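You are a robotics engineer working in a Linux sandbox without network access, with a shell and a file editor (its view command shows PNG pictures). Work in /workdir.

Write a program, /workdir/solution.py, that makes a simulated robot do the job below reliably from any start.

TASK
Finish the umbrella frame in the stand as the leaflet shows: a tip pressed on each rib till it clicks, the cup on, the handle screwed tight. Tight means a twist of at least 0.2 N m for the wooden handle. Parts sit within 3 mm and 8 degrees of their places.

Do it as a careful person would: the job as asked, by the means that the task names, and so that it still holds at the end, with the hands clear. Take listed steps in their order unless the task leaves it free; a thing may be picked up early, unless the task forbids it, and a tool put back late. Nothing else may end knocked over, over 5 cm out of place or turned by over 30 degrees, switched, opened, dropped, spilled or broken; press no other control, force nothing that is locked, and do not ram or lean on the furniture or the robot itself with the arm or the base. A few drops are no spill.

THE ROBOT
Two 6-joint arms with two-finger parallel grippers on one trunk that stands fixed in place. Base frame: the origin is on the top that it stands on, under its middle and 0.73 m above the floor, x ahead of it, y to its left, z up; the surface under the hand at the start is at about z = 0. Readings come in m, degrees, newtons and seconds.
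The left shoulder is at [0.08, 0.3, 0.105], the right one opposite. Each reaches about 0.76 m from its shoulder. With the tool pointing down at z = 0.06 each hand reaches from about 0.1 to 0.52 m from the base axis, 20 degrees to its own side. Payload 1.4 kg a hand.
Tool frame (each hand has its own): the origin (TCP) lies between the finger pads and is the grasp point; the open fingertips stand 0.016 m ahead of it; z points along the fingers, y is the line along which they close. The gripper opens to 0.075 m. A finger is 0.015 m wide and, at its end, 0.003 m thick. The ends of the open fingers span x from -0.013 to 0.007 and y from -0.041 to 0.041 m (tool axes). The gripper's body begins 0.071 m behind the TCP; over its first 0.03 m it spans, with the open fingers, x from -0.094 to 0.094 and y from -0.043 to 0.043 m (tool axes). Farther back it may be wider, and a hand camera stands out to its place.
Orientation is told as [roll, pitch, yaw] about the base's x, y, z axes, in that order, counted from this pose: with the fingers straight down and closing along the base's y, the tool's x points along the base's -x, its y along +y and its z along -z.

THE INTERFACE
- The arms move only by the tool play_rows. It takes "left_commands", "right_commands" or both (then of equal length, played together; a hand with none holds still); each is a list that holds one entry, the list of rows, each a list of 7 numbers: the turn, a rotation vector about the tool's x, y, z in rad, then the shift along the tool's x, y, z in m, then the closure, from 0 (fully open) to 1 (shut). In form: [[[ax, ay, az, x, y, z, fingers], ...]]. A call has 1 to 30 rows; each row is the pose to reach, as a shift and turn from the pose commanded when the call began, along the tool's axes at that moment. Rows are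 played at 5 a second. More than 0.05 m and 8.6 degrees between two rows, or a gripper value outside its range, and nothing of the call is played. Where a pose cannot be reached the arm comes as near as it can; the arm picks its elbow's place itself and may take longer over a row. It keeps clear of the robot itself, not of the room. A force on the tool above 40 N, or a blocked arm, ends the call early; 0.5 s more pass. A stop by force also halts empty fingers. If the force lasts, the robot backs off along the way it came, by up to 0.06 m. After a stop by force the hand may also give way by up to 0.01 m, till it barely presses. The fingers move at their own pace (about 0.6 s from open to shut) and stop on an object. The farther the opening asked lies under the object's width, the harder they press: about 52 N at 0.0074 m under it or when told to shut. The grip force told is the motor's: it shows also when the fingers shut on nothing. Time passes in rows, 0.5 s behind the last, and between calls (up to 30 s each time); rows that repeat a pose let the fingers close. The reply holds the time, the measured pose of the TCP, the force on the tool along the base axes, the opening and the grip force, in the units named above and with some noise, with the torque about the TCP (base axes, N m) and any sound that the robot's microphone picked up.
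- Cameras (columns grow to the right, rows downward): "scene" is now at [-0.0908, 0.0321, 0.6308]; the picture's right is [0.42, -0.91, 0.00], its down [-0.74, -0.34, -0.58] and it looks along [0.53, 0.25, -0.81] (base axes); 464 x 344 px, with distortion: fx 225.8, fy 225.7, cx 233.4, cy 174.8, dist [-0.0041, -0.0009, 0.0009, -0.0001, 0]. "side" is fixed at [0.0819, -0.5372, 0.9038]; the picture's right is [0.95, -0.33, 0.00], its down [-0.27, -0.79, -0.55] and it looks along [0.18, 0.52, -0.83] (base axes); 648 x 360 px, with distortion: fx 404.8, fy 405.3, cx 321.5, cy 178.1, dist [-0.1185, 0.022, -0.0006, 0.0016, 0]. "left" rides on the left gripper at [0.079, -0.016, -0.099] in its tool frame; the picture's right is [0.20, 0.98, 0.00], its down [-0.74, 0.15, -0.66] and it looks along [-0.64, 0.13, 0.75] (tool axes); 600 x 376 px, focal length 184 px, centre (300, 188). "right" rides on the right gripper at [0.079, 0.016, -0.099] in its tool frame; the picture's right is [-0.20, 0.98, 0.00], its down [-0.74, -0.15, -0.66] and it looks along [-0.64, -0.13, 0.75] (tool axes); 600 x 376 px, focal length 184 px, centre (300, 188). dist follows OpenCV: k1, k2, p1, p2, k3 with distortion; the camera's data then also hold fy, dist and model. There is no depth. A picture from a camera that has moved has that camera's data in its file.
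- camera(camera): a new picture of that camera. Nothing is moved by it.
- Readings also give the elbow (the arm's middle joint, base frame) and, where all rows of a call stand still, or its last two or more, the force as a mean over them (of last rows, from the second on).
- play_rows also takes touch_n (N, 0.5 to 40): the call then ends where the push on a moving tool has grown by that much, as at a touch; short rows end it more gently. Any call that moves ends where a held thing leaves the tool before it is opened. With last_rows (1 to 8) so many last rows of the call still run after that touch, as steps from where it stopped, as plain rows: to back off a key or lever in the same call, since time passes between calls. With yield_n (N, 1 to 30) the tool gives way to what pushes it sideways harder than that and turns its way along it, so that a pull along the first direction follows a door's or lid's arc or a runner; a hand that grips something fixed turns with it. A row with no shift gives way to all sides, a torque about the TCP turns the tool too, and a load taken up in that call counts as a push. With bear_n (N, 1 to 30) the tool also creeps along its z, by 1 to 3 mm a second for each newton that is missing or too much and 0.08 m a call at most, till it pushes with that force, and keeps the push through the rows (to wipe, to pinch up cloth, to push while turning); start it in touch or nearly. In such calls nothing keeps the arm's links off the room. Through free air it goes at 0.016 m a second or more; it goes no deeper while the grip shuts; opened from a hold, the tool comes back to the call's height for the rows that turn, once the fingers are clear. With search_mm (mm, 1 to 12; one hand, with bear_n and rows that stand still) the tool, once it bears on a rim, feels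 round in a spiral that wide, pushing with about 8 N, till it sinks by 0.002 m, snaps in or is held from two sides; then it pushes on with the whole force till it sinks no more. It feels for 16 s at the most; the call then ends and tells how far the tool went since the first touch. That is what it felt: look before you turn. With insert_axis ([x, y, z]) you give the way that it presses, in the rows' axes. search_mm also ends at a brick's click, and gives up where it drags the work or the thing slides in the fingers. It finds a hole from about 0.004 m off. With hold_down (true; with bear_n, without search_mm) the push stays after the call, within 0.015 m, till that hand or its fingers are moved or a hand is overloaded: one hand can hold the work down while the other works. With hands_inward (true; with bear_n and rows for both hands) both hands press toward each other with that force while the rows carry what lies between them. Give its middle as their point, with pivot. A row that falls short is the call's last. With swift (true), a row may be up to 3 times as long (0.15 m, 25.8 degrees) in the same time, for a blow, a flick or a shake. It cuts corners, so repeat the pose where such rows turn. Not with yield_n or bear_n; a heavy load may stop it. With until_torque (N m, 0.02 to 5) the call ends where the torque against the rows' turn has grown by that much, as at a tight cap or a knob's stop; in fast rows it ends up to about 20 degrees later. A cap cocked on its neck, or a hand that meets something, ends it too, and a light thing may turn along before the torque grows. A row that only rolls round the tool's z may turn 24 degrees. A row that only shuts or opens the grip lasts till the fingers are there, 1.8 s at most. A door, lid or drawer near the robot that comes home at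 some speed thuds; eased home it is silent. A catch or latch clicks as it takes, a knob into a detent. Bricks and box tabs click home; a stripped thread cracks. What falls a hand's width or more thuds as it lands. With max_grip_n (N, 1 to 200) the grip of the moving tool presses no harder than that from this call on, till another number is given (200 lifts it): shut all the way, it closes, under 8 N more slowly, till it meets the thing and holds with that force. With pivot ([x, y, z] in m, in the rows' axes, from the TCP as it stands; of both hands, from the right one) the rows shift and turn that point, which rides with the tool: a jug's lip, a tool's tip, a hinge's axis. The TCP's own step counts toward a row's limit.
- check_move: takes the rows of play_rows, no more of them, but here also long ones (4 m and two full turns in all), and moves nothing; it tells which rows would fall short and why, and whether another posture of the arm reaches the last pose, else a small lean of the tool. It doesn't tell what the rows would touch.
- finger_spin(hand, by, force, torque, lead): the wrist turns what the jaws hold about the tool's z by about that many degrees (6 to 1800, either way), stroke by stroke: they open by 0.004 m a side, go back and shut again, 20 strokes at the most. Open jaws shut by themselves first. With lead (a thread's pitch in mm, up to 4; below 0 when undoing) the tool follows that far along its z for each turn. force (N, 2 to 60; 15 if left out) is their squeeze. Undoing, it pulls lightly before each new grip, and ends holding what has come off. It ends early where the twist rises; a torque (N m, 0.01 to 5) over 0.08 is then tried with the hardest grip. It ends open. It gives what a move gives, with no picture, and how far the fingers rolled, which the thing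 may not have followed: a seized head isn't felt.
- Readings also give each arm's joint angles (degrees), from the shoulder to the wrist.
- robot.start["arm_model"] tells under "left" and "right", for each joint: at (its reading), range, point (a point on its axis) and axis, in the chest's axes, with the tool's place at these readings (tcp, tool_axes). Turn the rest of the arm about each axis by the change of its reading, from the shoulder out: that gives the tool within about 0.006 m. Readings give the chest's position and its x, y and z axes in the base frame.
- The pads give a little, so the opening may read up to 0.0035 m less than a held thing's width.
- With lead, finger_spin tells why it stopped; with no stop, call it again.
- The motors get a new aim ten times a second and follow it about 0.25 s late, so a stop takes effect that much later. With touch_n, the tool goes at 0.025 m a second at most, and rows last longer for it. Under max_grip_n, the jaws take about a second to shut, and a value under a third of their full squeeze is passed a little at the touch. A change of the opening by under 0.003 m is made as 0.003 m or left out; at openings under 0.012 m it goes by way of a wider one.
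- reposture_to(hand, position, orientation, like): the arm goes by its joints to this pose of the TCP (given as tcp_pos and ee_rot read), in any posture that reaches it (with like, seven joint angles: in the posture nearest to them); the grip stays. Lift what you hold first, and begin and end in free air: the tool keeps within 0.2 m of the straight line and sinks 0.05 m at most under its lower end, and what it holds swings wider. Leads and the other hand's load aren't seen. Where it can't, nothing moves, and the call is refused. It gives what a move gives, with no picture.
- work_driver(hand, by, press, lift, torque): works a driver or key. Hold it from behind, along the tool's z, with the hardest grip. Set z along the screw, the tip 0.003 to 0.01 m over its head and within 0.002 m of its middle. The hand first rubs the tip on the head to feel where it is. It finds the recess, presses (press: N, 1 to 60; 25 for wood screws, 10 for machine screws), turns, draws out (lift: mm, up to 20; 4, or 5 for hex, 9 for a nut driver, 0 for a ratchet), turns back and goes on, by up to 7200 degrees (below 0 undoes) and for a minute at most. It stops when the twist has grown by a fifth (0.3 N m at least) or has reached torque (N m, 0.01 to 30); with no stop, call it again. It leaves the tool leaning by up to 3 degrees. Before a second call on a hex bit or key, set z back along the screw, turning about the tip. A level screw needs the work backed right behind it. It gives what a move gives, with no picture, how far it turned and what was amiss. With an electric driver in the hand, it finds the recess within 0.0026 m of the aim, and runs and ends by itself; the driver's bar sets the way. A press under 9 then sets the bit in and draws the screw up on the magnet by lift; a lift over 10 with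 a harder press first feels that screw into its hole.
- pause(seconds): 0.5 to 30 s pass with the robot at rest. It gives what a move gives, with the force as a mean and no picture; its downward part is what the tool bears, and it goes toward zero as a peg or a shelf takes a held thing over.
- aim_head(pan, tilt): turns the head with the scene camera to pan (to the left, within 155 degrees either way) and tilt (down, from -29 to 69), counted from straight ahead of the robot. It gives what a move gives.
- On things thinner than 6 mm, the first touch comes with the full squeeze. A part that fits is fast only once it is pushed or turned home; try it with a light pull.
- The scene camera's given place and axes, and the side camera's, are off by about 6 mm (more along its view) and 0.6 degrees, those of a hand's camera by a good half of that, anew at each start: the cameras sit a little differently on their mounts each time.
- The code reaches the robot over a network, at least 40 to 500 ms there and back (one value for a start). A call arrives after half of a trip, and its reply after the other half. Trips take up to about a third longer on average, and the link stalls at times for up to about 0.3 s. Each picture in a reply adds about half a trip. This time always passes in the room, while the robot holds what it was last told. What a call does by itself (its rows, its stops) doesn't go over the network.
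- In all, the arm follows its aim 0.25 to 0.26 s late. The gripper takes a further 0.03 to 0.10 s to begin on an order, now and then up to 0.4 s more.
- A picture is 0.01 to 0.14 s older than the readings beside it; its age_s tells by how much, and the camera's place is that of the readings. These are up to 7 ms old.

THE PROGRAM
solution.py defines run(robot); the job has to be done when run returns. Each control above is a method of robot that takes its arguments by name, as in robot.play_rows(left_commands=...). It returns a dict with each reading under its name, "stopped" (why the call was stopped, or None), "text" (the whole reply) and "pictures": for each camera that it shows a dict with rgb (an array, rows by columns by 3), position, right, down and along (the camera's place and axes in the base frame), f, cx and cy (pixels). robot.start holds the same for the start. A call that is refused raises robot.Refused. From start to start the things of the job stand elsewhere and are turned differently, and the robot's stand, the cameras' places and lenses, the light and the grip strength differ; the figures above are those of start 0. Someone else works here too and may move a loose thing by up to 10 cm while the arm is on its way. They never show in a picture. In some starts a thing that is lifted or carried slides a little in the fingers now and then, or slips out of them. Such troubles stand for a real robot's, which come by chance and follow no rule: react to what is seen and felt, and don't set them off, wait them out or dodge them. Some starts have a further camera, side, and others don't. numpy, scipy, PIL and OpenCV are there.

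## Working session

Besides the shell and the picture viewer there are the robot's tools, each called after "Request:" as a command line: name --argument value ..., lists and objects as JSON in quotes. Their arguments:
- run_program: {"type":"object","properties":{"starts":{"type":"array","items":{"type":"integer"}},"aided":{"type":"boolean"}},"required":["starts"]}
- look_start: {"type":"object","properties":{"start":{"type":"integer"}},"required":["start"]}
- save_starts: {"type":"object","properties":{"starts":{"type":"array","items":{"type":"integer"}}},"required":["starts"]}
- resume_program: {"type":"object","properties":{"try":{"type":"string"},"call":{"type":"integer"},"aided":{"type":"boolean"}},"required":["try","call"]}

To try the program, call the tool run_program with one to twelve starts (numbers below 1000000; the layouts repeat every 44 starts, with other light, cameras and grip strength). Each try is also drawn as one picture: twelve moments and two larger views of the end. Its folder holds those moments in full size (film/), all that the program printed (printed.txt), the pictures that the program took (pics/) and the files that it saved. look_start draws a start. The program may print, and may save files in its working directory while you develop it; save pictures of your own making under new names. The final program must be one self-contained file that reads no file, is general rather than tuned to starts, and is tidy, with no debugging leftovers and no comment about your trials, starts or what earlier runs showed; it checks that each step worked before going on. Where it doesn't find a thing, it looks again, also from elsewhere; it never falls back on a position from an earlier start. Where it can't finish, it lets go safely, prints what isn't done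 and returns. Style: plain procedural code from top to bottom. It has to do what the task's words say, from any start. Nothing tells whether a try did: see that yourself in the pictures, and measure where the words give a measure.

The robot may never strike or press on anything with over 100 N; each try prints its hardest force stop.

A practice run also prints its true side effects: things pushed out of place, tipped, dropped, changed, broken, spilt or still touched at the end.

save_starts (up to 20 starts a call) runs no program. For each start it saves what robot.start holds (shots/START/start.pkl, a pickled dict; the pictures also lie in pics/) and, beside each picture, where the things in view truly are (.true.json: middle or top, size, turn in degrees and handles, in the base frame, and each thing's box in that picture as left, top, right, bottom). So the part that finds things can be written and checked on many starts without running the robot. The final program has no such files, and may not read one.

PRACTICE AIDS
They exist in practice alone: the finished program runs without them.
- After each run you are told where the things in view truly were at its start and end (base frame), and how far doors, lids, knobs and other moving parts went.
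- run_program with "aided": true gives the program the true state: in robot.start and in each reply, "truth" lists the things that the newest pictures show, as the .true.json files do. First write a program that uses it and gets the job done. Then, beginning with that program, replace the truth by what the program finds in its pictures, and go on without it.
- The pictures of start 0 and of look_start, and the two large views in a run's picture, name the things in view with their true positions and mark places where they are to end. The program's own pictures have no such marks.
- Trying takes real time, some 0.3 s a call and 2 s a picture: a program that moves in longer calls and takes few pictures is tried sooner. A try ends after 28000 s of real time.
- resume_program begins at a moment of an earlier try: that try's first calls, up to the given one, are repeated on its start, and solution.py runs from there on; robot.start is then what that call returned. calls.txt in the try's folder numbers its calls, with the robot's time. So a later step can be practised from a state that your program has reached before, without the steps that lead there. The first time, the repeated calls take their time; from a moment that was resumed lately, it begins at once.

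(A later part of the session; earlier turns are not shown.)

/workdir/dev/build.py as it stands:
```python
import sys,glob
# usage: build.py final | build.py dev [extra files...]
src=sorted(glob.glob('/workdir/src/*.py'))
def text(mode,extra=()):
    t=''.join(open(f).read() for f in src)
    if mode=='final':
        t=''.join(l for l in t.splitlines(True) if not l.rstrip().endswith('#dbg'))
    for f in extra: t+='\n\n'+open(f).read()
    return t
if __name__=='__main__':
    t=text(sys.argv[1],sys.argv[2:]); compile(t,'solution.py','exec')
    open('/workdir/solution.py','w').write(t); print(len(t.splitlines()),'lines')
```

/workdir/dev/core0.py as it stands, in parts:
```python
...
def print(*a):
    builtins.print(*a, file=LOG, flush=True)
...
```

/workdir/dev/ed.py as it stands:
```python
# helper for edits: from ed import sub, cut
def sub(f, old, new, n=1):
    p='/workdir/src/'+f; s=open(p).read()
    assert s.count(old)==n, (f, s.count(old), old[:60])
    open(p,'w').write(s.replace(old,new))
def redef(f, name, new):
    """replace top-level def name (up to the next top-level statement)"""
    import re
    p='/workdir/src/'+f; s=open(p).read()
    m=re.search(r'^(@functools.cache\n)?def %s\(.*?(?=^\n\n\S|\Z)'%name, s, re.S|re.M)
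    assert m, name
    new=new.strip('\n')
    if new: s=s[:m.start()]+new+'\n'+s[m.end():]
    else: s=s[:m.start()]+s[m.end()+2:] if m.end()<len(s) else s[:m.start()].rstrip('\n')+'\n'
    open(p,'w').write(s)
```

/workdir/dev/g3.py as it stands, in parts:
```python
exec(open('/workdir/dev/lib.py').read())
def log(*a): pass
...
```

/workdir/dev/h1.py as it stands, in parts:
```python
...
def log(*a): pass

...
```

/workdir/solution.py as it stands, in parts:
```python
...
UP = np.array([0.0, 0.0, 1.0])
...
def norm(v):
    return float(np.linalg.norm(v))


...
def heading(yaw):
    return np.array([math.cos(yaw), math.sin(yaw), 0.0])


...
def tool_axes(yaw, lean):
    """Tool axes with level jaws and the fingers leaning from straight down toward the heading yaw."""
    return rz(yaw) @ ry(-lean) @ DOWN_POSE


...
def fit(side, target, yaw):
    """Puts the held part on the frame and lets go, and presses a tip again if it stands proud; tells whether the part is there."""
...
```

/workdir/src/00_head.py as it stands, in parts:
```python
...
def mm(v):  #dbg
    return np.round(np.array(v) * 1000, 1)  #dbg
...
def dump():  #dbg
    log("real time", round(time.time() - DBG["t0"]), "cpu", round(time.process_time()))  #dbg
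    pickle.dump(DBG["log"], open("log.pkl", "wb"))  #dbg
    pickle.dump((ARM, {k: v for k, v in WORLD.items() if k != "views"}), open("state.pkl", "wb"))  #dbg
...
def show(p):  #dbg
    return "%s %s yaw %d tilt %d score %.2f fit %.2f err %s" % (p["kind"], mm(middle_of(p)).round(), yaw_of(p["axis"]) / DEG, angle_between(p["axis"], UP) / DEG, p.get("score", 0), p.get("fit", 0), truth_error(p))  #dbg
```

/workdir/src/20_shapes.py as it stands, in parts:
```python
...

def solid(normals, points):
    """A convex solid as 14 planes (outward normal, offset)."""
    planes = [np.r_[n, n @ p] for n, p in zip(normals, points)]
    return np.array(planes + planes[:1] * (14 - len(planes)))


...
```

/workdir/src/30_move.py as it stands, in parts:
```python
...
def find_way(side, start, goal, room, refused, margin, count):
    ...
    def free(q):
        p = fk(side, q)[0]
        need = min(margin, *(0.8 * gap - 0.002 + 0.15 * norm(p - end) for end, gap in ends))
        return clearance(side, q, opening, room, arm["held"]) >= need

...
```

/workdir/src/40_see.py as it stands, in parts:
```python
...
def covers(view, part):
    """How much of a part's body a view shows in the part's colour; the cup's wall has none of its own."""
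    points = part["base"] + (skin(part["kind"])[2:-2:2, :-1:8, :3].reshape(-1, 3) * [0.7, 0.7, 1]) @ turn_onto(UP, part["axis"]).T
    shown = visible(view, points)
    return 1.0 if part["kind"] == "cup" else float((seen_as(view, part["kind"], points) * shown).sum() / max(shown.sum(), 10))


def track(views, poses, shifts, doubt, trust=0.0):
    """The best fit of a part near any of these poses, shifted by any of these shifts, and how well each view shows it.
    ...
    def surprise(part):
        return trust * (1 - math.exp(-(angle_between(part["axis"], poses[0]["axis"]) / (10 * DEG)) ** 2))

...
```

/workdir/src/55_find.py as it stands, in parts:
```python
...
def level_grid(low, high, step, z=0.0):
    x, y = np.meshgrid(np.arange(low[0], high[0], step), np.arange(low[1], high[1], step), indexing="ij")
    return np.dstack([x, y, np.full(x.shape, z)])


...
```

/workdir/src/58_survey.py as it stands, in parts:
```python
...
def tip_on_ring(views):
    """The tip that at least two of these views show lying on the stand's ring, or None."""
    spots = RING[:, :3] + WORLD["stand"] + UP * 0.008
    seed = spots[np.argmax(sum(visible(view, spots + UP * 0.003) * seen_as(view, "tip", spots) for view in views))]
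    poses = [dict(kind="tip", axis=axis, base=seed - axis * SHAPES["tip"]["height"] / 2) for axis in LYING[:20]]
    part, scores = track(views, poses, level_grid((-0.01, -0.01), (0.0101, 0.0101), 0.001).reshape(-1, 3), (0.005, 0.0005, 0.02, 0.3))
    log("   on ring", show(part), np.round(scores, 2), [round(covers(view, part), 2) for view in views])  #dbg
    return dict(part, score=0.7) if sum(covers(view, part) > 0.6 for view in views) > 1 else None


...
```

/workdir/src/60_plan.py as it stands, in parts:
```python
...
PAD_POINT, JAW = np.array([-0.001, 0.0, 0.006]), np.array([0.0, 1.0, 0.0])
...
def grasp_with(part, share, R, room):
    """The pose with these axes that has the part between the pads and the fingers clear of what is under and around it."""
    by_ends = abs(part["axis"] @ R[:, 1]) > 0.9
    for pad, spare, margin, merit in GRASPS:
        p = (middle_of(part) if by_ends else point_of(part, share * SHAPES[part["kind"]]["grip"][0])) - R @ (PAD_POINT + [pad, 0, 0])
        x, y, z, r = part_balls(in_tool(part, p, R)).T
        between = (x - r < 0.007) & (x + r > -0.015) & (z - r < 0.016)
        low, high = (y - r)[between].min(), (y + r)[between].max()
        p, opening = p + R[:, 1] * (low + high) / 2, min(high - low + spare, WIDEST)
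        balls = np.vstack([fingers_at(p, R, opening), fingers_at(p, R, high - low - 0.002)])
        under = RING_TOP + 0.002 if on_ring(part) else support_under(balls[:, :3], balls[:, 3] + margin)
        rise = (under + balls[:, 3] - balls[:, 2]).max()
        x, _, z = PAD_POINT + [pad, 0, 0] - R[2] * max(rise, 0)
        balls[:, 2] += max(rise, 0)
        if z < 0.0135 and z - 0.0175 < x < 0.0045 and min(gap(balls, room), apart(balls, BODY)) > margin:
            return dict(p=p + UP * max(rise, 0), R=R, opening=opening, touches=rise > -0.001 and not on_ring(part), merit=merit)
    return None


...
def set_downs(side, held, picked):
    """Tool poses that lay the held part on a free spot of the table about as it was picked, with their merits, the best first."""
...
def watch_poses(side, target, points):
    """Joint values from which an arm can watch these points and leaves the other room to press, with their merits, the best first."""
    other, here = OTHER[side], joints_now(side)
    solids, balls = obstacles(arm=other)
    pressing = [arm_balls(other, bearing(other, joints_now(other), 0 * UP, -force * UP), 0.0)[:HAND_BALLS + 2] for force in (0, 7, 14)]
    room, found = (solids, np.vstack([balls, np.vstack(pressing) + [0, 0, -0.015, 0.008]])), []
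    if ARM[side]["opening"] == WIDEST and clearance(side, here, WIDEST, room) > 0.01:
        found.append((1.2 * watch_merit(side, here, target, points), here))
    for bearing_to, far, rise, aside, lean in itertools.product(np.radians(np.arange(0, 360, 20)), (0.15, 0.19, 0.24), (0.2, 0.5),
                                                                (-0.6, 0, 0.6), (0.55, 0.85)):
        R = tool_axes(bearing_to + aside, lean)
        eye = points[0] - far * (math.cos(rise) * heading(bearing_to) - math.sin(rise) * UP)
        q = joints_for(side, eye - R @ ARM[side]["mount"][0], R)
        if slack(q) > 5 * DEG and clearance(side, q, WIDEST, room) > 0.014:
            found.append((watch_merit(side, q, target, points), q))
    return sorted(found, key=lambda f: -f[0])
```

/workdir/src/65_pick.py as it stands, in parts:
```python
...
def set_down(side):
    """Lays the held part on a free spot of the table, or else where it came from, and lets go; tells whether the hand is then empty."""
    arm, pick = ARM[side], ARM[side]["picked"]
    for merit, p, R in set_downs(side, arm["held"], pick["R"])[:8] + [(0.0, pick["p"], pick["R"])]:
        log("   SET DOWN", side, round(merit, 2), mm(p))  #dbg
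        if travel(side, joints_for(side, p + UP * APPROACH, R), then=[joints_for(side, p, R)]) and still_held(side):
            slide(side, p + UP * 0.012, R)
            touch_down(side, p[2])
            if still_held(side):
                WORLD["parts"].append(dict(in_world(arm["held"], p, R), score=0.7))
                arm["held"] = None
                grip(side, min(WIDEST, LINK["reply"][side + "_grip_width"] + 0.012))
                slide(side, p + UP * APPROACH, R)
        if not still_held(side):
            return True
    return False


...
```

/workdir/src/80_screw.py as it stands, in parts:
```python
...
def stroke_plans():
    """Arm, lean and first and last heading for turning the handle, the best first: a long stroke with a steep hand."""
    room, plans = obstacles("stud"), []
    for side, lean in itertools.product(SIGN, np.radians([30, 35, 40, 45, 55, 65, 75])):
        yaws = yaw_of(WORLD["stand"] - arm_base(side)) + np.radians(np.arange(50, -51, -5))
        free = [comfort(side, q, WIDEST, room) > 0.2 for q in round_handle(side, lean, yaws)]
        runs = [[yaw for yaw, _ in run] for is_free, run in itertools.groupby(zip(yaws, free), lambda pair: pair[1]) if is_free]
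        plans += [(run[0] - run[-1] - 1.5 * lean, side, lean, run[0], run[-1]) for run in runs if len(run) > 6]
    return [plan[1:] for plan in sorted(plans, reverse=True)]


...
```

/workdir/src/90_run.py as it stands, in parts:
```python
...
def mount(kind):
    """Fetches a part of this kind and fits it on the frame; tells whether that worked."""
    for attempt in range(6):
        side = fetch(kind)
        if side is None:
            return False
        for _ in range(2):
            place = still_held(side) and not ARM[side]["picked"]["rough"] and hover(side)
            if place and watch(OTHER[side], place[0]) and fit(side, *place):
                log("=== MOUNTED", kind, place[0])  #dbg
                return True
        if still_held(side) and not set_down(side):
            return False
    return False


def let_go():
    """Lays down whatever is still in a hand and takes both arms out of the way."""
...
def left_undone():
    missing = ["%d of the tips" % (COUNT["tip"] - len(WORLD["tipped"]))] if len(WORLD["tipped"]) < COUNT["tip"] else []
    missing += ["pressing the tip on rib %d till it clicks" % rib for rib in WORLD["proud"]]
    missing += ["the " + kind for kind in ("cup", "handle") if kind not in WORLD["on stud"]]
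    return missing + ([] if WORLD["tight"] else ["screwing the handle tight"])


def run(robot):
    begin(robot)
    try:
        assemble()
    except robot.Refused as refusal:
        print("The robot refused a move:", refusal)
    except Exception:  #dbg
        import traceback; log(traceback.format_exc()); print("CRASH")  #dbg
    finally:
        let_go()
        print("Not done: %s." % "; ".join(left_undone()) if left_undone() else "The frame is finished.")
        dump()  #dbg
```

```bash
cd /workdir; cp solution.py dev/before_tidy.py; grep -n "fit\b" src/40_see.py src/55_find.py | head -20; python3 - <<'E'
import sys; sys.path.insert(0,'/workdir/dev')
from ed import sub
sub('58_survey.py','''    part, scores = track(views, poses, level_grid((-0.01, -0.01), (0.0101, 0.0101), 0.001).reshape(-1, 3), (0.005, 0.0005, 0.02, 0.3))
    log("   on ring", show(part), np.round(scores, 2), [''','''    part = track(views, poses, level_grid((-0.01, -0.01), (0.0101, 0.0101), 0.001).reshape(-1, 3), (0.005, 0.0005, 0.02, 0.3))[0]
    log("   on ring", show(part), [''')
sub('90_run.py','    for attempt in range(6):\n        side = fetch','    for _ in range(6):\n        side = fetch')
sub('65_pick.py','for merit, p, R in set_downs(side','for _, p, R in set_downs(side')
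sub('65_pick.py','log("   SET DOWN", side, round(merit, 2), mm(p))','log("   SET DOWN", side, mm(p))')
sub('20_shapes.py','def solid(normals, points):','def solid(outward, points):')
sub('20_shapes.py','for n, p in zip(normals, points)]','for n, p in zip(outward, points)]')
sub('30_move.py','0.8 * gap - 0.002 + 0.15 * norm(p - end) for end, gap in ends','0.8 * space - 0.002 + 0.15 * norm(p - end) for end, space in ends')
sub('60_plan.py','''        rise = (under + balls[:, 3] - balls[:, 2]).max()
        x, _, z = PAD_POINT + [pad, 0, 0] - R[2] * max(rise, 0)
        balls[:, 2] += max(rise, 0)''','''        lift = (under + balls[:, 3] - balls[:, 2]).max()
        x, _, z = PAD_POINT + [pad, 0, 0] - R[2] * max(lift, 0)
        balls[:, 2] += max(lift, 0)''')
sub('60_plan.py','p=p + UP * max(rise, 0), R=R, opening=opening, touches=rise > -0.001','p=p + UP * max(lift, 0), R=R, opening=opening, touches=lift > -0.001')
sub('60_plan.py','''    for bearing_to, far, rise, aside, lean in itertools.product(np.radians(np.arange(0, 360, 20)), (0.15, 0.19, 0.24), (0.2, 0.5),
                                                                (-0.6, 0, 0.6), (0.55, 0.85)):
        R = tool_axes(bearing_to + aside, lean)
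        eye = points[0] - far * (math.cos(rise) * heading(bearing_to) - math.sin(rise) * UP)''','''    for yaw, far, dip, aside, lean in itertools.product(np.radians(np.arange(0, 360, 20)), (0.15, 0.19, 0.24), (0.2, 0.5),
                                                        (-0.6, 0, 0.6), (0.55, 0.85)):
        R = tool_axes(yaw + aside, lean)
        eye = points[0] - far * (math.cos(dip) * heading(yaw) - math.sin(dip) * UP)''')
sub('80_screw.py','''        runs = [[yaw for yaw, _ in run] for is_free, run in itertools.groupby(zip(yaws, free), lambda pair: pair[1]) if is_free]
        plans += [(run[0] - run[-1] - 1.5 * lean, side, lean, run[0], run[-1]) for run in runs if len(run) > 6]''','''        arcs = [[yaw for yaw, _ in arc] for is_free, arc in itertools.groupby(zip(yaws, free), lambda pair: pair[1]) if is_free]
        plans += [(arc[0] - arc[-1] - 1.5 * lean, side, lean, arc[0], arc[-1]) for arc in arcs if len(arc) > 6]''')
sub('90_run.py','''    except robot.Refused as refusal:
        print("The robot refused a move:", refusal)
    except Exception:  #dbg
        import traceback; log(traceback.format_exc()); print("CRASH")  #dbg
    finally:
        let_go()
        print("Not done: %s." % "; ".join(left_undone()) if left_undone() else "The frame is finished.")
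        dump()  #dbg''','''    except Exception as trouble:
        print("The work had to stop:", repr(trouble))
        import traceback; log(traceback.format_exc()); print("CRASH")  #dbg
    try:
        let_go()
    except robot.Refused as refusal:
        print("The arms could not be taken out of the way:", refusal)
    print("Not done: %s." % "; ".join(left_undone()) if left_undone() else "The frame is finished.")
    dump()  #dbg''')
E
cat src/50_begin.py; python3 dev/build.py final; diff dev/before_tidy.py solution.py | grep -c '^>'
```

```text
src/40_see.py:170:    """The view with its camera placed by the stand's edges, and how well they fit."""
src/40_see.py:265:    """The best fit of a part near any of these poses, shifted by any of these shifts, and how well each view shows it.
src/40_see.py:266:    The first pose is the expected one; a fit with another axis has to be better by the trust in that."""
src/40_see.py:284:    return max(fits, key=lambda fit: sum(fit[1]) + 0.5 * sum(covers(view, fit[0]) for view in views) - surprise(fit[0]))
src/55_find.py:232:        axis, middle = (weights @ [read(fit) for fit, _ in each] / weights.sum() for read in (lambda fit: fit["axis"], middle_of))
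src/55_find.py:235:        part["fit"] = math.sqrt(weights.mean())  #dbg
src/55_find.py:237:    return max(fits, key=lambda fit: fit[0])[1]


# ---------------------------------------------------------------- getting ready

def begin(robot):
    LINK.update(robot=robot, reply=robot.start, heard="")
    WORLD.update({"turn": 0.0, "doubt": np.array([0.012, 0.012, 0.002]), "table": {}, "boards": [], "parts": [], "refuted": [],
                  "failed": [], "installs": {}, "tipped": set(), "proud": [], "on stud": [], "tight": False})
    for side in SIGN:
        ARM[side] = dict(command=read_pose(side), adrift=True, drag=np.zeros((2, 6)), opening=WIDEST, cal=np.zeros(12), seen=[], held=None,
                         trail=[], mount=None, first=ik(side, *read_pose(side)))
    note("start", robot.start)  #dbg


def raise_arm(side):
    """Draws a hand back and up from the table, measures its camera against the wall, and parks it."""
    spot = np.array([0.28, SIGN[side] * BASE_Y, 0.0])
    play(side, through(side, [ik(side, spot + UP * 0.2, tool_axes(0, 30 * DEG))]))
    for lean, height in ((50, 0.33), (70, 0.38), (35, 0.28)):
        q = ik(side, spot + UP * height, tool_axes(0, lean * DEG))
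        play(side, through(side, [q, q]))
        if find_mount(side):
            break
    play(side, through(side, [PARKED, PARKED]))


def find_stand(view):
    """Where the stand is, going by one picture, and how well its edges fit there."""
    directions, guesses = edge_directions(view), []
    for x, y in itertools.product(np.arange(0.15, 0.56, 0.08), np.arange(-0.28, 0.29, 0.08)):
        spot = np.array([x, y, 0.0])
        local = moved(view, -spot)
        shift, score = best_shift(local, directions, stand_sites(local["p"]), int(view["f"][0] * 0.05 / norm(local["p"])) + 2)
        guesses.append((score, spot + on_level(local, project(local, UP * 0.1) + shift, 0.1) * [1, 1, 0]))
    guesses.sort(key=lambda g: -g[0])
    fitted, score, spot = max(((*fit_to_stand(view, spot, (0.012, 0.012)), spot) for _, spot in guesses[:3]), key=lambda f: f[1])
    return on_level(view, project(fitted, spot + UP * 0.08), 0.08) * [1, 1, 0], score


def learn_from(view):
    ARM[view["side"]]["seen"].append((view["q"], *view["tool"]))
    calibrate(view["side"])


def calibrate_arm(side):
    """Looks at the stand from several poses and fits the arm's offsets to them; returns the views."""
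    views, outward = [], yaw_of(WORLD["stand"] - arm_base(side))
    for turn, lean, back, height in ((0, 35, 0.08, 0.26), (35, 35, 0.07, 0.25), (0, 25, 0.03, 0.245), (-35, 35, 0.07, 0.25),
                                     (0, 50, 0.12, 0.22), (20, 45, 0.05, 0.29), (-20, 45, 0.05, 0.29), (0, 40, 0.11, 0.28)):
        yaw = outward + turn * DEG
        q = joints_for(side, WORLD["stand"] - back * heading(yaw) + UP * height, tool_axes(yaw, lean * DEG))
        if len(views) < 5 and slack(q) > 0 and travel(side, q):
            view = look_at_stand(side)
            if view:
                learn_from(view)
                views.append(view)
    log("cal", side, np.round(np.degrees(ARM[side]["cal"][:6]), 1), mm(ARM[side]["cal"][6:]))  #dbg
    return views


def recentre(views):
    """Corrects the stand's place by what both arms say of it, and places the views anew."""
    shift = -np.mean([start_error(side, ARM[side]["cal"]) for side in SIGN], 0) * [1, 1, 0]
    WORLD.update(stand=WORLD["stand"] + shift, doubt=np.full(3, 0.002))
    for side, arm in ARM.items():
        arm["seen"] = [(q, p + shift, R) for q, p, R in arm["seen"]]
        calibrate(side)
    log("recentre", mm(shift), mm(WORLD["stand"]))  #dbg
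    return [moved(view, shift) for view in views]
2259 lines
22
```

```bash
cd /workdir; python3 - <<'E'
import sys; sys.path.insert(0,'/workdir/dev')
from ed import sub
sub('40_see.py','key=lambda fit: sum(fit[1]) + 0.5 * sum(covers(view, fit[0]) for view in views) - surprise(fit[0]))','key=lambda f: sum(f[1]) + 0.5 * sum(covers(view, f[0]) for view in views) - surprise(f[0]))')
sub('55_find.py','[read(fit) for fit, _ in each] / weights.sum() for read in (lambda fit: fit["axis"], middle_of))','[read(pose) for pose, _ in each] / weights.sum() for read in (lambda pose: pose["axis"], middle_of))')
sub('55_find.py','return max(fits, key=lambda fit: fit[0])[1]','return max(fits, key=lambda f: f[0])[1]')
E
sed -n 222,244p src/55_find.py; python3 dev/build.py final; python3 -c "import ast;ast.parse(open('solution.py').read())"; python3 -c "import solution"; mkdir -p dev/bak/057; cp src/* dev/bak/057/; cp solution.py dev/bak/solution_057.py
```

```text
    return sorted(found, key=lambda poses: -poses[0]["score"])[:most]


def refine(views, poses):
    """The better of a part's likeliest pose and the one that points the other way, once fitted to the close views that show it."""
    fits = []
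    for part in (poses[0], next((pose for pose in poses if pose["axis"] @ poses[0]["axis"] < -0.8), poses[1])):
        tilt = 0.2 if 0.1 < abs(part["axis"][2]) < 0.95 else 0.02
        each = [fit_part([view], part, (0.005, 0.0005, tilt, 0.2), (4, 3, 2, 1.5, 1, 1)) for view in views]
        weights = np.array([scores[0] for _, scores in each]) ** 2 + 1e-6
        axis, middle = (weights @ [read(pose) for pose, _ in each] / weights.sum() for read in (lambda pose: pose["axis"], middle_of))
        part = dict(part, axis=unit(axis), base=middle - unit(axis) * SHAPES[part["kind"]]["height"] / 2)
        fits.append((math.sqrt(weights.mean()) + part["score"], part))
        part["fit"] = math.sqrt(weights.mean())  #dbg
    log("      refine", poses[0]["kind"], [(round(p["score"], 2), round(s - p["score"], 2)) for s, p in fits])  #dbg
    return max(fits, key=lambda f: f[0])[1]


def shows(view, part):
    """How much of a part's colour a view shows where the part should be."""
    points = skin_balls(part["kind"], part["axis"])[:, :3] + middle_of(part)
    shown = visible(view, points)
    return float((seen_as(view, part["kind"], points) * shown).sum() / max(shown.sum(), 1))
2259 lines
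```

Request:
run_program --starts '[34,35,36,37,38,39,40,41,42,43]' --aided false

```text
start 34: the program ran to its end; ended at 1033 s after 621 calls; force stops 0; side effects: none; picture: runs/057_start34/film.png
truly, at the start (base frame, m): silver tip cup middle [0.246, -0.083, 0.008], turned -171.0 degrees; red rib tip middle [0.372, 0.178, 0.005], turned -9.0 degrees; red rib tip middle [0.254, 0.153, 0.005], turned 67.0 degrees; red rib tip middle [0.362, 0.3, 0.026], turned -90.0 degrees; red rib tip middle [0.362, 0.24, 0.026], turned -90.0 degrees; red rib tip middle [0.412, 0.3, 0.026], turned -90.0 degrees; red rib tip middle [0.412, 0.24, 0.026], turned -90.0 degrees; red rib tip middle [0.44, 0.431, 0.005], turned 72.0 degrees; red rib tip middle [0.477, 0.114, 0.005], turned -140.0 degrees; wooden handle middle [0.499, -0.061, 0.015], turned -156.0 degrees; tip board middle [0.387, 0.27, 0.01], turned -90.0 degrees; handle board middle [0.362, -0.122, 0.012], turned -85.0 degrees; tipping leaflet middle [0.611, -0.198, 0.133], turned -93.0 degrees; frame stand middle [0.387, 0.07, 0.105], turned -90.0 degrees
truly, at the end (base frame, m): silver tip cup middle [0.387, 0.07, 0.186], turned 154.0 degrees; red rib tip middle [0.429, 0.112, 0.186], turned 102.0 degrees; red rib tip middle [0.447, 0.07, 0.186], turned 95.0 degrees; red rib tip middle [0.345, 0.112, 0.186], turned -96.0 degrees; red rib tip middle [0.345, 0.028, 0.186], turned -153.0 degrees; red rib tip middle [0.387, 0.13, 0.186], turned -114.0 degrees; red rib tip middle [0.327, 0.07, 0.186], turned -126.0 degrees; red rib tip middle [0.387, 0.01, 0.186], turned 165.0 degrees; red rib tip middle [0.429, 0.028, 0.186], turned -114.0 degrees; wooden handle middle [0.387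, 0.07, 0.225], turned -156.0 degrees
Handle tightened; the twist read 0.52 N m.
The frame is finished.

start 35: the program ran to its end; ended at 1268 s after 760 calls; force stops 0; side effects: none; picture: runs/057_start35/film.png
truly, at the start (base frame, m): silver tip cup middle [0.395, -0.041, 0.008], turned 93.0 degrees; red rib tip middle [0.338, 0.27, 0.017], turned 127.0 degrees; red rib tip middle [0.525, 0.143, 0.005], turned -164.0 degrees; red rib tip middle [0.362, 0.3, 0.026], turned -90.0 degrees; red rib tip middle [0.362, 0.24, 0.026], turned -90.0 degrees; red rib tip middle [0.412, 0.3, 0.026], turned -90.0 degrees; red rib tip middle [0.412, 0.24, 0.026], turned -90.0 degrees; red rib tip middle [0.583, 0.296, 0.005], turned 121.0 degrees; red rib tip middle [0.39, 0.405, 0.005], turned -39.0 degrees; wooden handle middle [0.507, -0.084, 0.015], turned 8.0 degrees; tip board middle [0.387, 0.27, 0.01], turned -90.0 degrees; handle board middle [0.386, -0.108, 0.012], turned -108.0 degrees; frame stand middle [0.387, 0.07, 0.105], turned -90.0 degrees; tipping leaflet middle [0.631, -0.214, 0.133], turned -89.0 degrees
truly, at the end (base frame, m): silver tip cup middle [0.386, 0.071, 0.186], turned 79.0 degrees; red rib tip middle [0.388, 0.131, 0.186], turned 105.0 degrees; red rib tip middle [0.43, 0.112, 0.186], turned 114.0 degrees; red rib tip middle [0.345, 0.114, 0.186], turned -52.0 degrees; red rib tip middle [0.326, 0.072, 0.186], turned -139.0 degrees; red rib tip middle [0.385, 0.011, 0.186], turned -139.0 degrees; red rib tip middle [0.343, 0.029, 0.186], turned -139.0 degrees; red rib tip middle [0.446, 0.07, 0.186], turned -98.0 degrees; red rib tip middle [0.428, 0.028, 0.186], turned 60.0 degrees; wooden handle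 middle [0.386, 0.071, 0.225], turned 52.0 degrees
Handle tightened; the twist read 0.53 N m.
The frame is finished.

start 36: the program ran to its end; ended at 1570 s after 919 calls; force stops 0; side effects: none; picture: runs/057_start36/film.png
truly, at the start (base frame, m): silver tip cup middle [0.184, -0.122, 0.008], turned 16.0 degrees; red rib tip middle [0.513, 0.148, 0.005], turned 132.0 degrees; red rib tip middle [0.274, -0.076, 0.005], turned -106.0 degrees; red rib tip middle [0.262, 0.3, 0.026], turned -90.0 degrees; red rib tip middle [0.262, 0.24, 0.026], turned -90.0 degrees; red rib tip middle [0.312, 0.3, 0.026], turned -90.0 degrees; red rib tip middle [0.312, 0.24, 0.026], turned -90.0 degrees; red rib tip middle [0.429, 0.077, 0.005], turned 94.0 degrees; red rib tip middle [0.365, 0.196, 0.005], turned -138.0 degrees; wooden handle middle [0.178, 0.108, 0.015], turned -69.0 degrees; tipping leaflet middle [0.509, -0.218, 0.133], turned -85.0 degrees; tip board middle [0.287, 0.27, 0.01], turned -90.0 degrees; handle board middle [0.29, -0.129, 0.012], turned -87.0 degrees; frame stand middle [0.287, 0.07, 0.105], turned -90.0 degrees
truly, at the end (base frame, m): silver tip cup middle [0.285, 0.071, 0.186], turned -32.0 degrees; red rib tip middle [0.288, 0.012, 0.186], turned 148.0 degrees; red rib tip middle [0.244, 0.027, 0.186], turned -151.0 degrees; red rib tip middle [0.282, 0.131, 0.186], turned -152.0 degrees; red rib tip middle [0.325, 0.116, 0.186], turned -138.0 degrees; red rib tip middle [0.345, 0.074, 0.186], turned -49.0 degrees; red rib tip middle [0.329, 0.031, 0.186], turned -135.0 degrees; red rib tip middle [0.225, 0.069, 0.186], turned 167.0 degrees; red rib tip middle [0.241, 0.112, 0.186], turned 147.0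 degrees; wooden handle middle [0.285, 0.071, 0.225], turned -120.0 degrees
Handle tightened; the twist read 0.52 N m.
The frame is finished.

start 37: the program ran to its end; ended at 1747 s after 942 calls; force stops 0; side effects: none; picture: runs/057_start37/film.png
truly, at the start (base frame, m): silver tip cup middle [0.257, -0.21, 0.016], turned 87.0 degrees; red rib tip middle [0.187, 0.005, 0.005], turned 98.0 degrees; red rib tip middle [0.117, 0.176, 0.005], turned -164.0 degrees; red rib tip middle [0.262, 0.15, 0.026], turned -90.0 degrees; red rib tip middle [0.312, 0.15, 0.026], turned -90.0 degrees; red rib tip middle [0.312, 0.09, 0.026], turned -90.0 degrees; red rib tip middle [0.101, -0.001, 0.005], turned 79.0 degrees; red rib tip middle [0.514, 0.151, 0.005], turned -33.0 degrees; wooden handle middle [0.407, -0.196, 0.015], turned 86.0 degrees; tipping leaflet middle [0.535, -0.344, 0.133], turned -90.0 degrees; handle board middle [0.261, -0.267, 0.012], turned -113.0 degrees; tip board middle [0.287, 0.12, 0.01], turned -90.0 degrees; frame stand middle [0.287, -0.08, 0.105], turned -90.0 degrees
truly, at the end (base frame, m): silver tip cup middle [0.284, -0.082, 0.186], turned 39.0 degrees; red rib tip middle [0.288, -0.022, 0.186], turned 107.0 degrees; red rib tip middle [0.225, -0.079, 0.186], turned 178.0 degrees; red rib tip middle [0.282, -0.141, 0.186], turned -117.0 degrees; red rib tip middle [0.325, -0.126, 0.186], turned -73.0 degrees; red rib tip middle [0.329, -0.041, 0.186], turned -45.0 degrees; red rib tip middle [0.244, -0.037, 0.186], turned 141.0 degrees; red rib tip middle [0.24, -0.122, 0.186], turned 132.0 degrees; wooden handle middle [0.285, -0.082, 0.225], turned -65.0 degrees; handle board middle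 [0.262, -0.268, 0.012], turned -113.0 degrees
Handle tightened; the twist read 0.47 N m.
The frame is finished.

start 38: the program ran to its end; ended at 1271 s after 695 calls; force stops 0; side effects: none; picture: runs/057_start38/film.png
truly, at the start (base frame, m): silver tip cup middle [0.224, 0.063, 0.008], turned 28.0 degrees; red rib tip middle [0.22, 0.196, 0.005], turned 97.0 degrees; red rib tip middle [0.233, -0.002, 0.005], turned 50.0 degrees; red rib tip middle [0.362, 0.25, 0.026], turned -90.0 degrees; red rib tip middle [0.362, 0.19, 0.026], turned -90.0 degrees; red rib tip middle [0.412, 0.25, 0.026], turned -90.0 degrees; red rib tip middle [0.412, 0.19, 0.026], turned -90.0 degrees; red rib tip middle [0.508, 0.086, 0.005], turned 147.0 degrees; red rib tip middle [0.604, 0.202, 0.005], turned -75.0 degrees; wooden handle middle [0.451, -0.062, 0.015], turned -136.0 degrees; tip board middle [0.387, 0.22, 0.01], turned -90.0 degrees; handle board middle [0.37, -0.173, 0.012], turned -77.0 degrees; tipping leaflet middle [0.608, -0.242, 0.133], turned -92.0 degrees; frame stand middle [0.387, 0.02, 0.105], turned -90.0 degrees
truly, at the end (base frame, m): silver tip cup middle [0.385, 0.021, 0.186], turned 73.0 degrees; red rib tip middle [0.326, 0.023, 0.186], turned 93.0 degrees; red rib tip middle [0.388, 0.08, 0.186], turned 141.0 degrees; red rib tip middle [0.383, -0.04, 0.186], turned -141.0 degrees; red rib tip middle [0.445, 0.018, 0.186], turned -128.0 degrees; red rib tip middle [0.43, 0.061, 0.186], turned -55.0 degrees; red rib tip middle [0.426, -0.024, 0.186], turned -128.0 degrees; red rib tip middle [0.345, 0.065, 0.186], turned 136.0 degrees; red rib tip middle [0.341, -0.02, 0.186], turned 106.0 degrees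; wooden handle middle [0.386, 0.02, 0.225], turned 90.0 degrees
Handle tightened; the twist read 0.48 N m.
The frame is finished.

start 39: the program ran to its end; ended at 1391 s after 733 calls; force stops 0; side effects: none; picture: runs/057_start39/film.png
truly, at the start (base frame, m): silver tip cup middle [0.557, 0.03, 0.008], turned 172.0 degrees; red rib tip middle [0.54, 0.253, 0.005], turned 102.0 degrees; red rib tip middle [0.53, 0.085, 0.005], turned 11.0 degrees; red rib tip middle [0.362, 0.2, 0.026], turned -90.0 degrees; red rib tip middle [0.362, 0.14, 0.026], turned -90.0 degrees; red rib tip middle [0.412, 0.2, 0.026], turned -90.0 degrees; red rib tip middle [0.412, 0.14, 0.026], turned -90.0 degrees; red rib tip middle [0.315, 0.073, 0.005], turned -19.0 degrees; red rib tip middle [0.459, 0.315, 0.005], turned 30.0 degrees; wooden handle middle [0.193, 0.038, 0.015], turned 162.0 degrees; handle board middle [0.364, -0.2, 0.012], turned -96.0 degrees; tip board middle [0.387, 0.17, 0.01], turned -90.0 degrees; tipping leaflet middle [0.614, -0.276, 0.133], turned -93.0 degrees; frame stand middle [0.387, -0.03, 0.105], turned -90.0 degrees
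truly, at the end (base frame, m): silver tip cup middle [0.387, -0.031, 0.186], turned -163.0 degrees; red rib tip middle [0.387, -0.09, 0.186], turned 133.0 degrees; red rib tip middle [0.447, -0.03, 0.186], turned -167.0 degrees; red rib tip middle [0.344, 0.012, 0.186], turned -63.0 degrees; red rib tip middle [0.429, 0.012, 0.186], turned -126.0 degrees; red rib tip middle [0.387, 0.03, 0.186], turned -125.0 degrees; red rib tip middle [0.327, -0.03, 0.186], turned -137.0 degrees; red rib tip middle [0.429, -0.072, 0.186], turned -150.0 degrees; red rib tip middle [0.344, -0.072, 0.186], turned -177.0 degrees; wooden handle middle [0.387, -0.03, 0.225], turned -156.0 degrees
Handle tightened; the twist read 0.48 N m.
The frame is finished.

start 40: the program ran to its end; ended at 2407 s after 1438 calls; force stops 1, the hardest at 40 N; side effects: none; picture: runs/057_start40/film.png
truly, at the start (base frame, m): silver tip cup middle [0.281, -0.217, 0.008], turned 83.0 degrees; red rib tip middle [0.55, 0.032, 0.005], turned -64.0 degrees; red rib tip middle [0.362, 0.25, 0.026], turned -90.0 degrees; red rib tip middle [0.362, 0.19, 0.026], turned -90.0 degrees; red rib tip middle [0.412, 0.25, 0.026], turned -90.0 degrees; red rib tip middle [0.412, 0.19, 0.026], turned -90.0 degrees; red rib tip middle [0.231, 0.014, 0.005], turned -9.0 degrees; red rib tip middle [0.47, 0.005, 0.005], turned -80.0 degrees; wooden handle middle [0.495, -0.133, 0.015], turned -12.0 degrees; tip board middle [0.387, 0.22, 0.01], turned -90.0 degrees; handle board middle [0.387, -0.17, 0.012], turned -90.0 degrees; tipping leaflet middle [0.622, -0.222, 0.133], turned -90.0 degrees; frame stand middle [0.387, 0.02, 0.105], turned -90.0 degrees
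truly, at the end (base frame, m): silver tip cup middle [0.386, 0.019, 0.186], turned 130.0 degrees; red rib tip middle [0.387, 0.079, 0.186], turned 128.0 degrees; red rib tip middle [0.344, 0.063, 0.186], turned 84.0 degrees; red rib tip middle [0.429, 0.06, 0.186], turned -126.0 degrees; red rib tip middle [0.446, 0.017, 0.186], turned -127.0 degrees; red rib tip middle [0.384, -0.041, 0.186], turned -140.0 degrees; red rib tip middle [0.326, 0.021, 0.186], turned -134.0 degrees; red rib tip middle [0.342, -0.022, 0.186], turned -159.0 degrees; wooden handle middle [0.386, 0.019, 0.225], turned 156.0 degrees
Handle tightened; the twist read 0.50 N m.
The frame is finished.

start 41: the program ran to its end; ended at 1449 s after 785 calls; force stops 0; side effects: none; picture: runs/057_start41/film.png
truly, at the start (base frame, m): silver tip cup middle [0.202, 0.067, 0.008], turned 19.0 degrees; red rib tip middle [0.464, 0.189, 0.005], turned -70.0 degrees; red rib tip middle [0.153, 0.237, 0.005], turned 94.0 degrees; red rib tip middle [0.312, 0.35, 0.026], turned -90.0 degrees; red rib tip middle [0.312, 0.29, 0.026], turned -90.0 degrees; red rib tip middle [0.362, 0.35, 0.026], turned -90.0 degrees; red rib tip middle [0.362, 0.29, 0.026], turned -90.0 degrees; red rib tip middle [0.217, 0.154, 0.005], turned 38.0 degrees; red rib tip middle [0.495, 0.168, 0.005], turned 8.0 degrees; wooden handle middle [0.308, -0.17, 0.015], turned -23.0 degrees; tip board middle [0.337, 0.32, 0.01], turned -90.0 degrees; frame stand middle [0.337, 0.12, 0.105], turned -90.0 degrees; tipping leaflet middle [0.567, -0.138, 0.133], turned -89.0 degrees; handle board middle [0.333, -0.064, 0.012], turned -102.0 degrees
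truly, at the end (base frame, m): silver tip cup middle [0.337, 0.121, 0.186], turned 42.0 degrees; red rib tip middle [0.295, 0.078, 0.186], turned -144.0 degrees; red rib tip middle [0.277, 0.12, 0.186], turned 169.0 degrees; red rib tip middle [0.379, 0.163, 0.186], turned -69.0 degrees; red rib tip middle [0.38, 0.078, 0.186], turned -125.0 degrees; red rib tip middle [0.397, 0.121, 0.186], turned -114.0 degrees; red rib tip middle [0.338, 0.06, 0.186], turned -126.0 degrees; red rib tip middle [0.295, 0.162, 0.186], turned 144.0 degrees; red rib tip middle [0.337, 0.18, 0.186], turned 179.0 degrees; wooden handle middle [0.337, 0.12, 0.225], turned -130.0 degrees; tip board middle [0.335, 0.32, 0.01], turned -90.0 degrees
Handle tightened; the twist read 0.47 N m.
The frame is finished.

start 42: the program ran to its end; ended at 1455 s after 826 calls; force stops 0; side effects: none; picture: runs/057_start42/film.png
truly, at the start (base frame, m): silver tip cup middle [0.226, 0.056, 0.008], turned -71.0 degrees; red rib tip middle [0.193, 0.071, 0.005], turned 33.0 degrees; red rib tip middle [0.312, 0.3, 0.026], turned -90.0 degrees; red rib tip middle [0.312, 0.24, 0.026], turned -90.0 degrees; red rib tip middle [0.362, 0.3, 0.026], turned -90.0 degrees; red rib tip middle [0.362, 0.24, 0.026], turned -90.0 degrees; red rib tip middle [0.578, 0.104, 0.005], turned -80.0 degrees; red rib tip middle [0.428, -0.007, 0.005], turned -108.0 degrees; wooden handle middle [0.424, 0.132, 0.015], turned 167.0 degrees; tip board middle [0.337, 0.27, 0.01], turned -90.0 degrees; tipping leaflet middle [0.574, -0.191, 0.133], turned -90.0 degrees; frame stand middle [0.337, 0.07, 0.105], turned -90.0 degrees; handle board middle [0.326, -0.09, 0.012], turned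 -106.0 degrees
truly, at the end (base frame, m): silver tip cup middle [0.337, 0.07, 0.186], turned -24.0 degrees; red rib tip middle [0.295, 0.112, 0.186], turned 50.0 degrees; red rib tip middle [0.295, 0.028, 0.186], turned 89.0 degrees; red rib tip middle [0.38, 0.112, 0.186], turned -126.0 degrees; red rib tip middle [0.337, 0.01, 0.186], turned -63.0 degrees; red rib tip middle [0.397, 0.07, 0.186], turned -126.0 degrees; red rib tip middle [0.337, 0.13, 0.186], turned 136.0 degrees; red rib tip middle [0.277, 0.07, 0.186], turned 123.0 degrees; wooden handle middle [0.337, 0.07, 0.225], turned 143.0 degrees
Handle tightened; the twist read 0.53 N m.
The frame is finished.

start 43: the program ran to its end; ended at 1257 s after 734 calls; force stops 0; side effects: none; picture: runs/057_start43/film.png
truly, at the start (base frame, m): silver tip cup middle [0.232, -0.218, 0.008], turned -83.0 degrees; red rib tip middle [0.27, 0.195, 0.005], turned 35.0 degrees; red rib tip middle [0.418, 0.199, 0.005], turned -148.0 degrees; red rib tip middle [0.362, 0.1, 0.026], turned -90.0 degrees; red rib tip middle [0.362, 0.04, 0.026], turned -90.0 degrees; red rib tip middle [0.412, 0.1, 0.026], turned -90.0 degrees; red rib tip middle [0.412, 0.04, 0.026], turned -90.0 degrees; red rib tip middle [0.519, 0.118, 0.005], turned 135.0 degrees; red rib tip middle [0.334, 0.071, 0.017], turned 83.0 degrees; wooden handle middle [0.233, -0.316, 0.015], turned -173.0 degrees; handle board middle [0.398, -0.325, 0.012], turned -90.0 degrees; frame stand middle [0.387, -0.13, 0.105], turned -90.0 degrees; tipping leaflet middle [0.61, -0.362, 0.133], turned -83.0 degrees; tip board middle [0.387, 0.07, 0.01], turned -90.0 degrees
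truly, at the end (base frame, m): silver tip cup middle [0.388, -0.13, 0.186], turned -135.0 degrees; red rib tip middle [0.429, -0.087, 0.186], turned 88.0 degrees; red rib tip middle [0.387, -0.07, 0.186], turned 161.0 degrees; red rib tip middle [0.429, -0.172, 0.186], turned -66.0 degrees; red rib tip middle [0.387, -0.19, 0.186], turned -66.0 degrees; red rib tip middle [0.345, -0.172, 0.186], turned -81.0 degrees; red rib tip middle [0.447, -0.13, 0.186], turned -81.0 degrees; red rib tip middle [0.327, -0.13, 0.186], turned 84.0 degrees; red rib tip middle [0.345, -0.088, 0.186], turned 76.0 degrees; wooden handle middle [0.387, -0.13, 0.225], turned 35.0 degrees
Handle tightened; the twist read 0.48 N m.
The frame is finished.
```

```bash
cd /workdir; cmp solution.py dev/bak/solution_057.py && echo same; ls runs/057_start40 runs/057_start40/film; head -c 1500 runs/057_start40/calls.txt; echo; for s in 34 35 36 37 38 39 40 41 42 43; do echo "$s: $(grep -ciE 'snap|click' runs/057_start$s/calls.txt) snaps, $(grep -ci thud runs/057_start$s/calls.txt) thuds, $(grep -ci 'stop' runs/057_start$s/calls.txt) stop lines"; done
```

```text
same
runs/057_start40:
calls.txt
film
film.png
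pics
printed.txt
solution.py

runs/057_start40/film:
00_0s.png
01_43s.png
02_140s.png
03_223s.png
04_335s.png
05_523s.png
06_805s.png
07_1003s.png
08_1237s.png
09_1527s.png
10_2088s.png
11_2407s.png
1 1.6 s play_rows
2 3.4 s play_rows
3 3.6 s camera
4 6.4 s play_rows
5 8.2 s play_rows
6 9.9 s play_rows
7 10.1 s camera
8 12.9 s play_rows
9 14.2 s aim_head
10 14.4 s camera
11 16.3 s reposture_to
12 16.5 s check_move
13 20.8 s play_rows
14 21.1 s camera
15 21.6 s check_move
16 23.7 s play_rows
17 23.9 s camera
18 24.4 s check_move
19 26.6 s play_rows
20 26.8 s camera
21 27.3 s check_move
22 29.5 s play_rows
23 29.7 s camera
24 30.2 s check_move
25 32.5 s play_rows
26 32.7 s camera
27 33.2 s check_move
28 37.1 s play_rows
29 38.1 s reposture_to
30 38.4 s check_move
31 43.1 s play_rows
32 43.3 s camera
33 43.8 s check_move
34 46.0 s play_rows
35 46.2 s camera
36 46.7 s check_move
37 49.8 s play_rows
38 50.0 s camera
39 50.7 s check_move
40 53.0 s play_rows
41 53.3 s camera
42 53.8 s check_move
43 55.6 s play_rows
44 55.8 s camera
45 56.4 s check_move
46 61.1 s play_rows
47 62.4 s aim_head
48 62.7 s camera
49 86.9 s check_move
50 91.2 s play_rows
51 91.5 s camera
52 91.8 s check_move
53 96.4 s play_rows
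54 96.7 s camera
55 100.2 s play_rows
56 100.4 s check_move
57 102.3 s play_rows
58 102.6 s camera
59 104.1 s play_rows
60 106.8 s play_rows
61 108.5 s play_rows
62 109.0 s camera
63 110.7 s play_rows
64 112.0 s play_rows
65 113.3 s play_rows
66 113.7 s check_move
67 117.0 s play_rows
68 119.0 s play_rows
69 119.3 s check_move
70 124.3 s play_rows
71 124.5 s camera
72 125.0 s camera
73 128.8 s play_rows
74 131.5 s play_rows
75 134.2 s play_rows
76 137.0 s play_rows
77 139.7 s p
34: 0 snaps, 0 thuds, 0 stop lines
35: 0 snaps, 0 thuds, 0 stop lines
36: 0 snaps, 0 thuds, 0 stop lines
37: 0 snaps, 0 thuds, 0 stop lines
38: 0 snaps, 0 thuds, 0 stop lines
39: 0 snaps, 0 thuds, 0 stop lines
40: 0 snaps, 0 thuds, 0 stop lines
41: 0 snaps, 0 thuds, 0 stop lines
42: 0 snaps, 0 thuds, 0 stop lines
43: 0 snaps, 0 thuds, 0 stop lines
```

View /workdir/runs/057_start40/film.png

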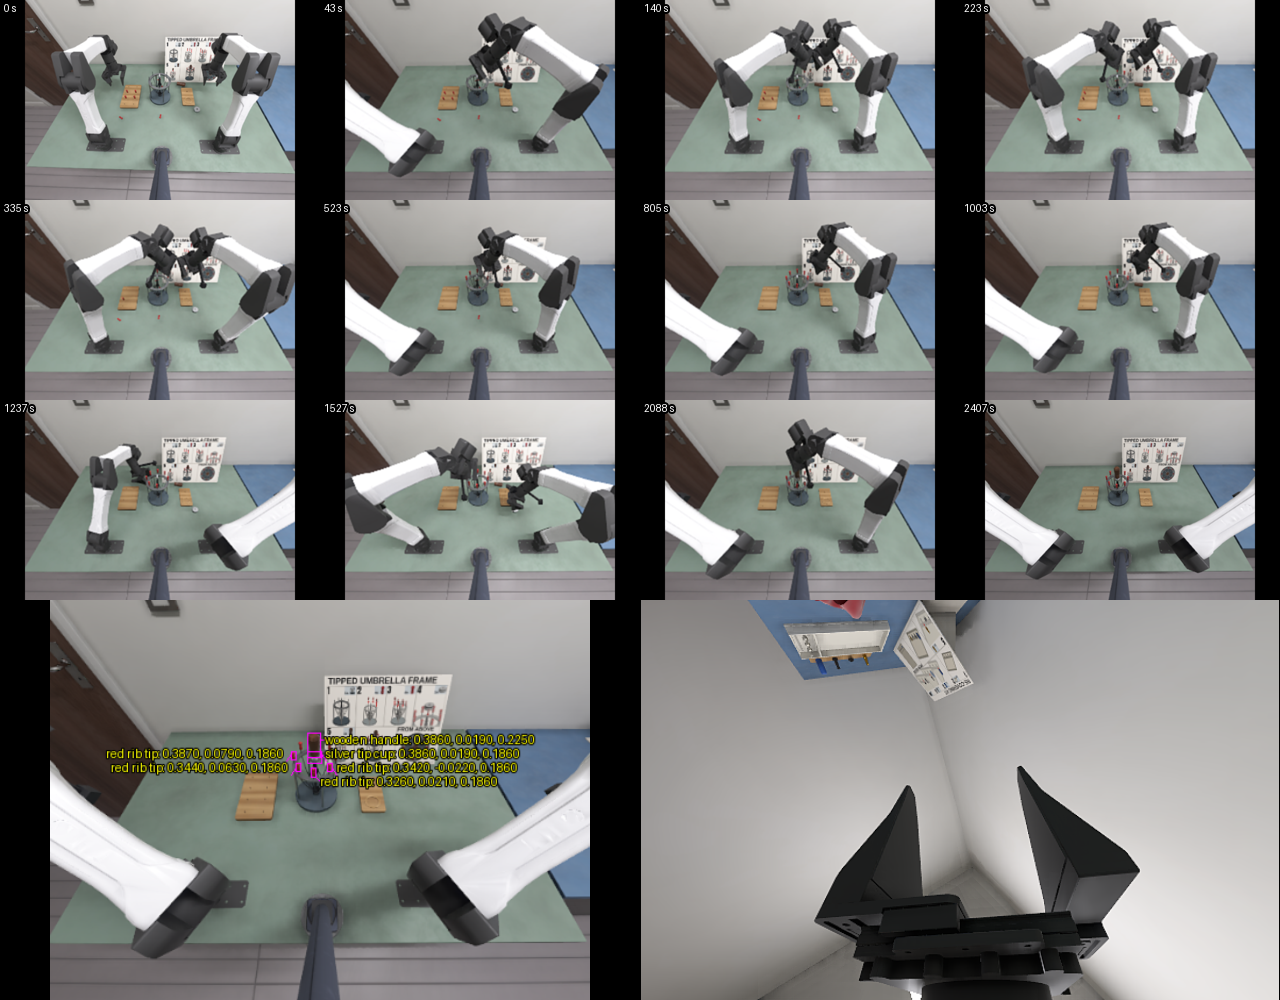

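```bash
cd /workdir; for s in 37 40 42; do ls runs/057_start$s/pics | grep png | tail -n 8 | tr '\n' ' '; echo; done; cat runs/057_start40/pics/$(ls runs/057_start40/pics | grep json | tail -n 1) | head -c 600; echo; cut -d' ' -f4- runs/057_start40/calls.txt | sort | uniq -c; cat dev/pv.py
```

```text
893_right.png 894_left.png 895_right.png 900_right.png 901_left.png 902_right.png 906_right.png 907_left.png 
959_right.png 965_right.png 966_left.png 967_right.png 972_right.png 973_left.png 977_right.png 978_left.png 
777_left.png 778_right.png 779_left.png 784_left.png 785_right.png 789_left.png 790_right.png 884_left.png 
{"position": [0.302, 0.178, 0.2493], "right": [0.3302, 0.937, -0.1144], "down": [0.3166, 0.0043, 0.9486], "along": [0.8893, -0.3494, -0.2953], "f": 183.7, "cx": 300.0, "cy": 188.0, "age_s": 0.052}
      3 aim_head
    195 camera
    138 check_move
   1075 play_rows
     27 reposture_to
# usage: pv.py RUN_start idx... [-k scale] : views with the known parts' outlines (state after the picture)
exec(open('/workdir/dev/lib.py').read())
L=runlog(sys.argv[1]); ims=[]
half=int(os.environ.get('HALF',110)); k=float(os.environ.get('K',2))
for i in map(int,sys.argv[2:]):
    if not L[i]['tag'].startswith('picture'): print(i,'no picture',[j for j in range(i-3,i+4) if L[j]['tag'].startswith('picture')]); continue
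    v=logview(L,i); restore(L[min(i+1,len(L)-1)])
    parts=list(WORLD['parts'])+[in_world(ARM[s]['held'],*v['hands'][s][:2]) for s in SIGN if ARM[s]['held']]
    pts=np.vstack([outline(v['p'],c) for c in parts]) if parts else ()
    if v['cam'] in SIGN:
        p,R,_=v['hands'][v['cam']]; c=np.array([float(x)/1000 for x in os.environ['AT'].split(',')]) if 'AT' in os.environ else p+R[:,2]*0.02-UP*0.02
        ims.append(crop(v,c,half,k,pts))
    else: ims.append(cv2.resize(whole(v,2,pts),(int(2*half*k),)*2))
n=int(os.environ.get('N',3)); ims+=[ims[0]*0]*(-len(ims)%n)
cv2.imwrite('/workdir/dev/a.png',np.vstack([np.hstack(ims[i:i+n]) for i in range(0,len(ims),n)]))
```

```bash
cd /workdir; cat > dev/endviews.py <<'E'
# usage: endviews.py RUN start:x,y ... : the last hand pictures, cropped round the frame's top
import sys, glob, json, numpy as np, cv2
rows=[]
for a in sys.argv[2:]:
    s,xy=a.split(':'); c=np.array([*map(float,xy.split(',')),0.19]); ims=[]
    for f in sorted(glob.glob(f'/workdir/runs/{sys.argv[1]}_start{s}/pics/*.png'),key=lambda f:-int(f.split('/')[-1].split('_')[0]))[:4]:
        j=json.load(open(f[:-4]+'.json')); X=np.array([j['right'],j['down'],j['along']])@(c-j['position'])
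        u,v=j['f']*X[0]/X[2]+j['cx'],j['f']*X[1]/X[2]+j['cy']; h=int(min(190,j['f']*0.105/np.linalg.norm(X)*1.25))
        im=cv2.resize(cv2.getRectSubPix(cv2.imread(f),(2*h,2*h),(float(u),float(v))),(380,380),interpolation=cv2.INTER_CUBIC)
        cv2.putText(im,s+' '+f.split('/')[-1][:-4],(5,18),0,0.55,(0,255,255),1); ims.append(im)
    rows.append(np.hstack(ims))
cv2.imwrite('/workdir/dev/a.png',np.vstack(rows))
E
python3 dev/endviews.py 057 37:0.285,-0.082 40:0.386,0.019 42:0.337,0.07; for s in 37 40 42; do grep camera runs/057_start$s/calls.txt | tail -n 3 | tr '\n' ';'; echo; done
```

```text
846 1490.9 s camera;847 1491.3 s camera;940 1742.1 s camera;
914 1718.0 s camera;915 1718.4 s camera;1436 2401.7 s camera;
732 1215.7 s camera;733 1215.9 s camera;824 1450.2 s camera;
```

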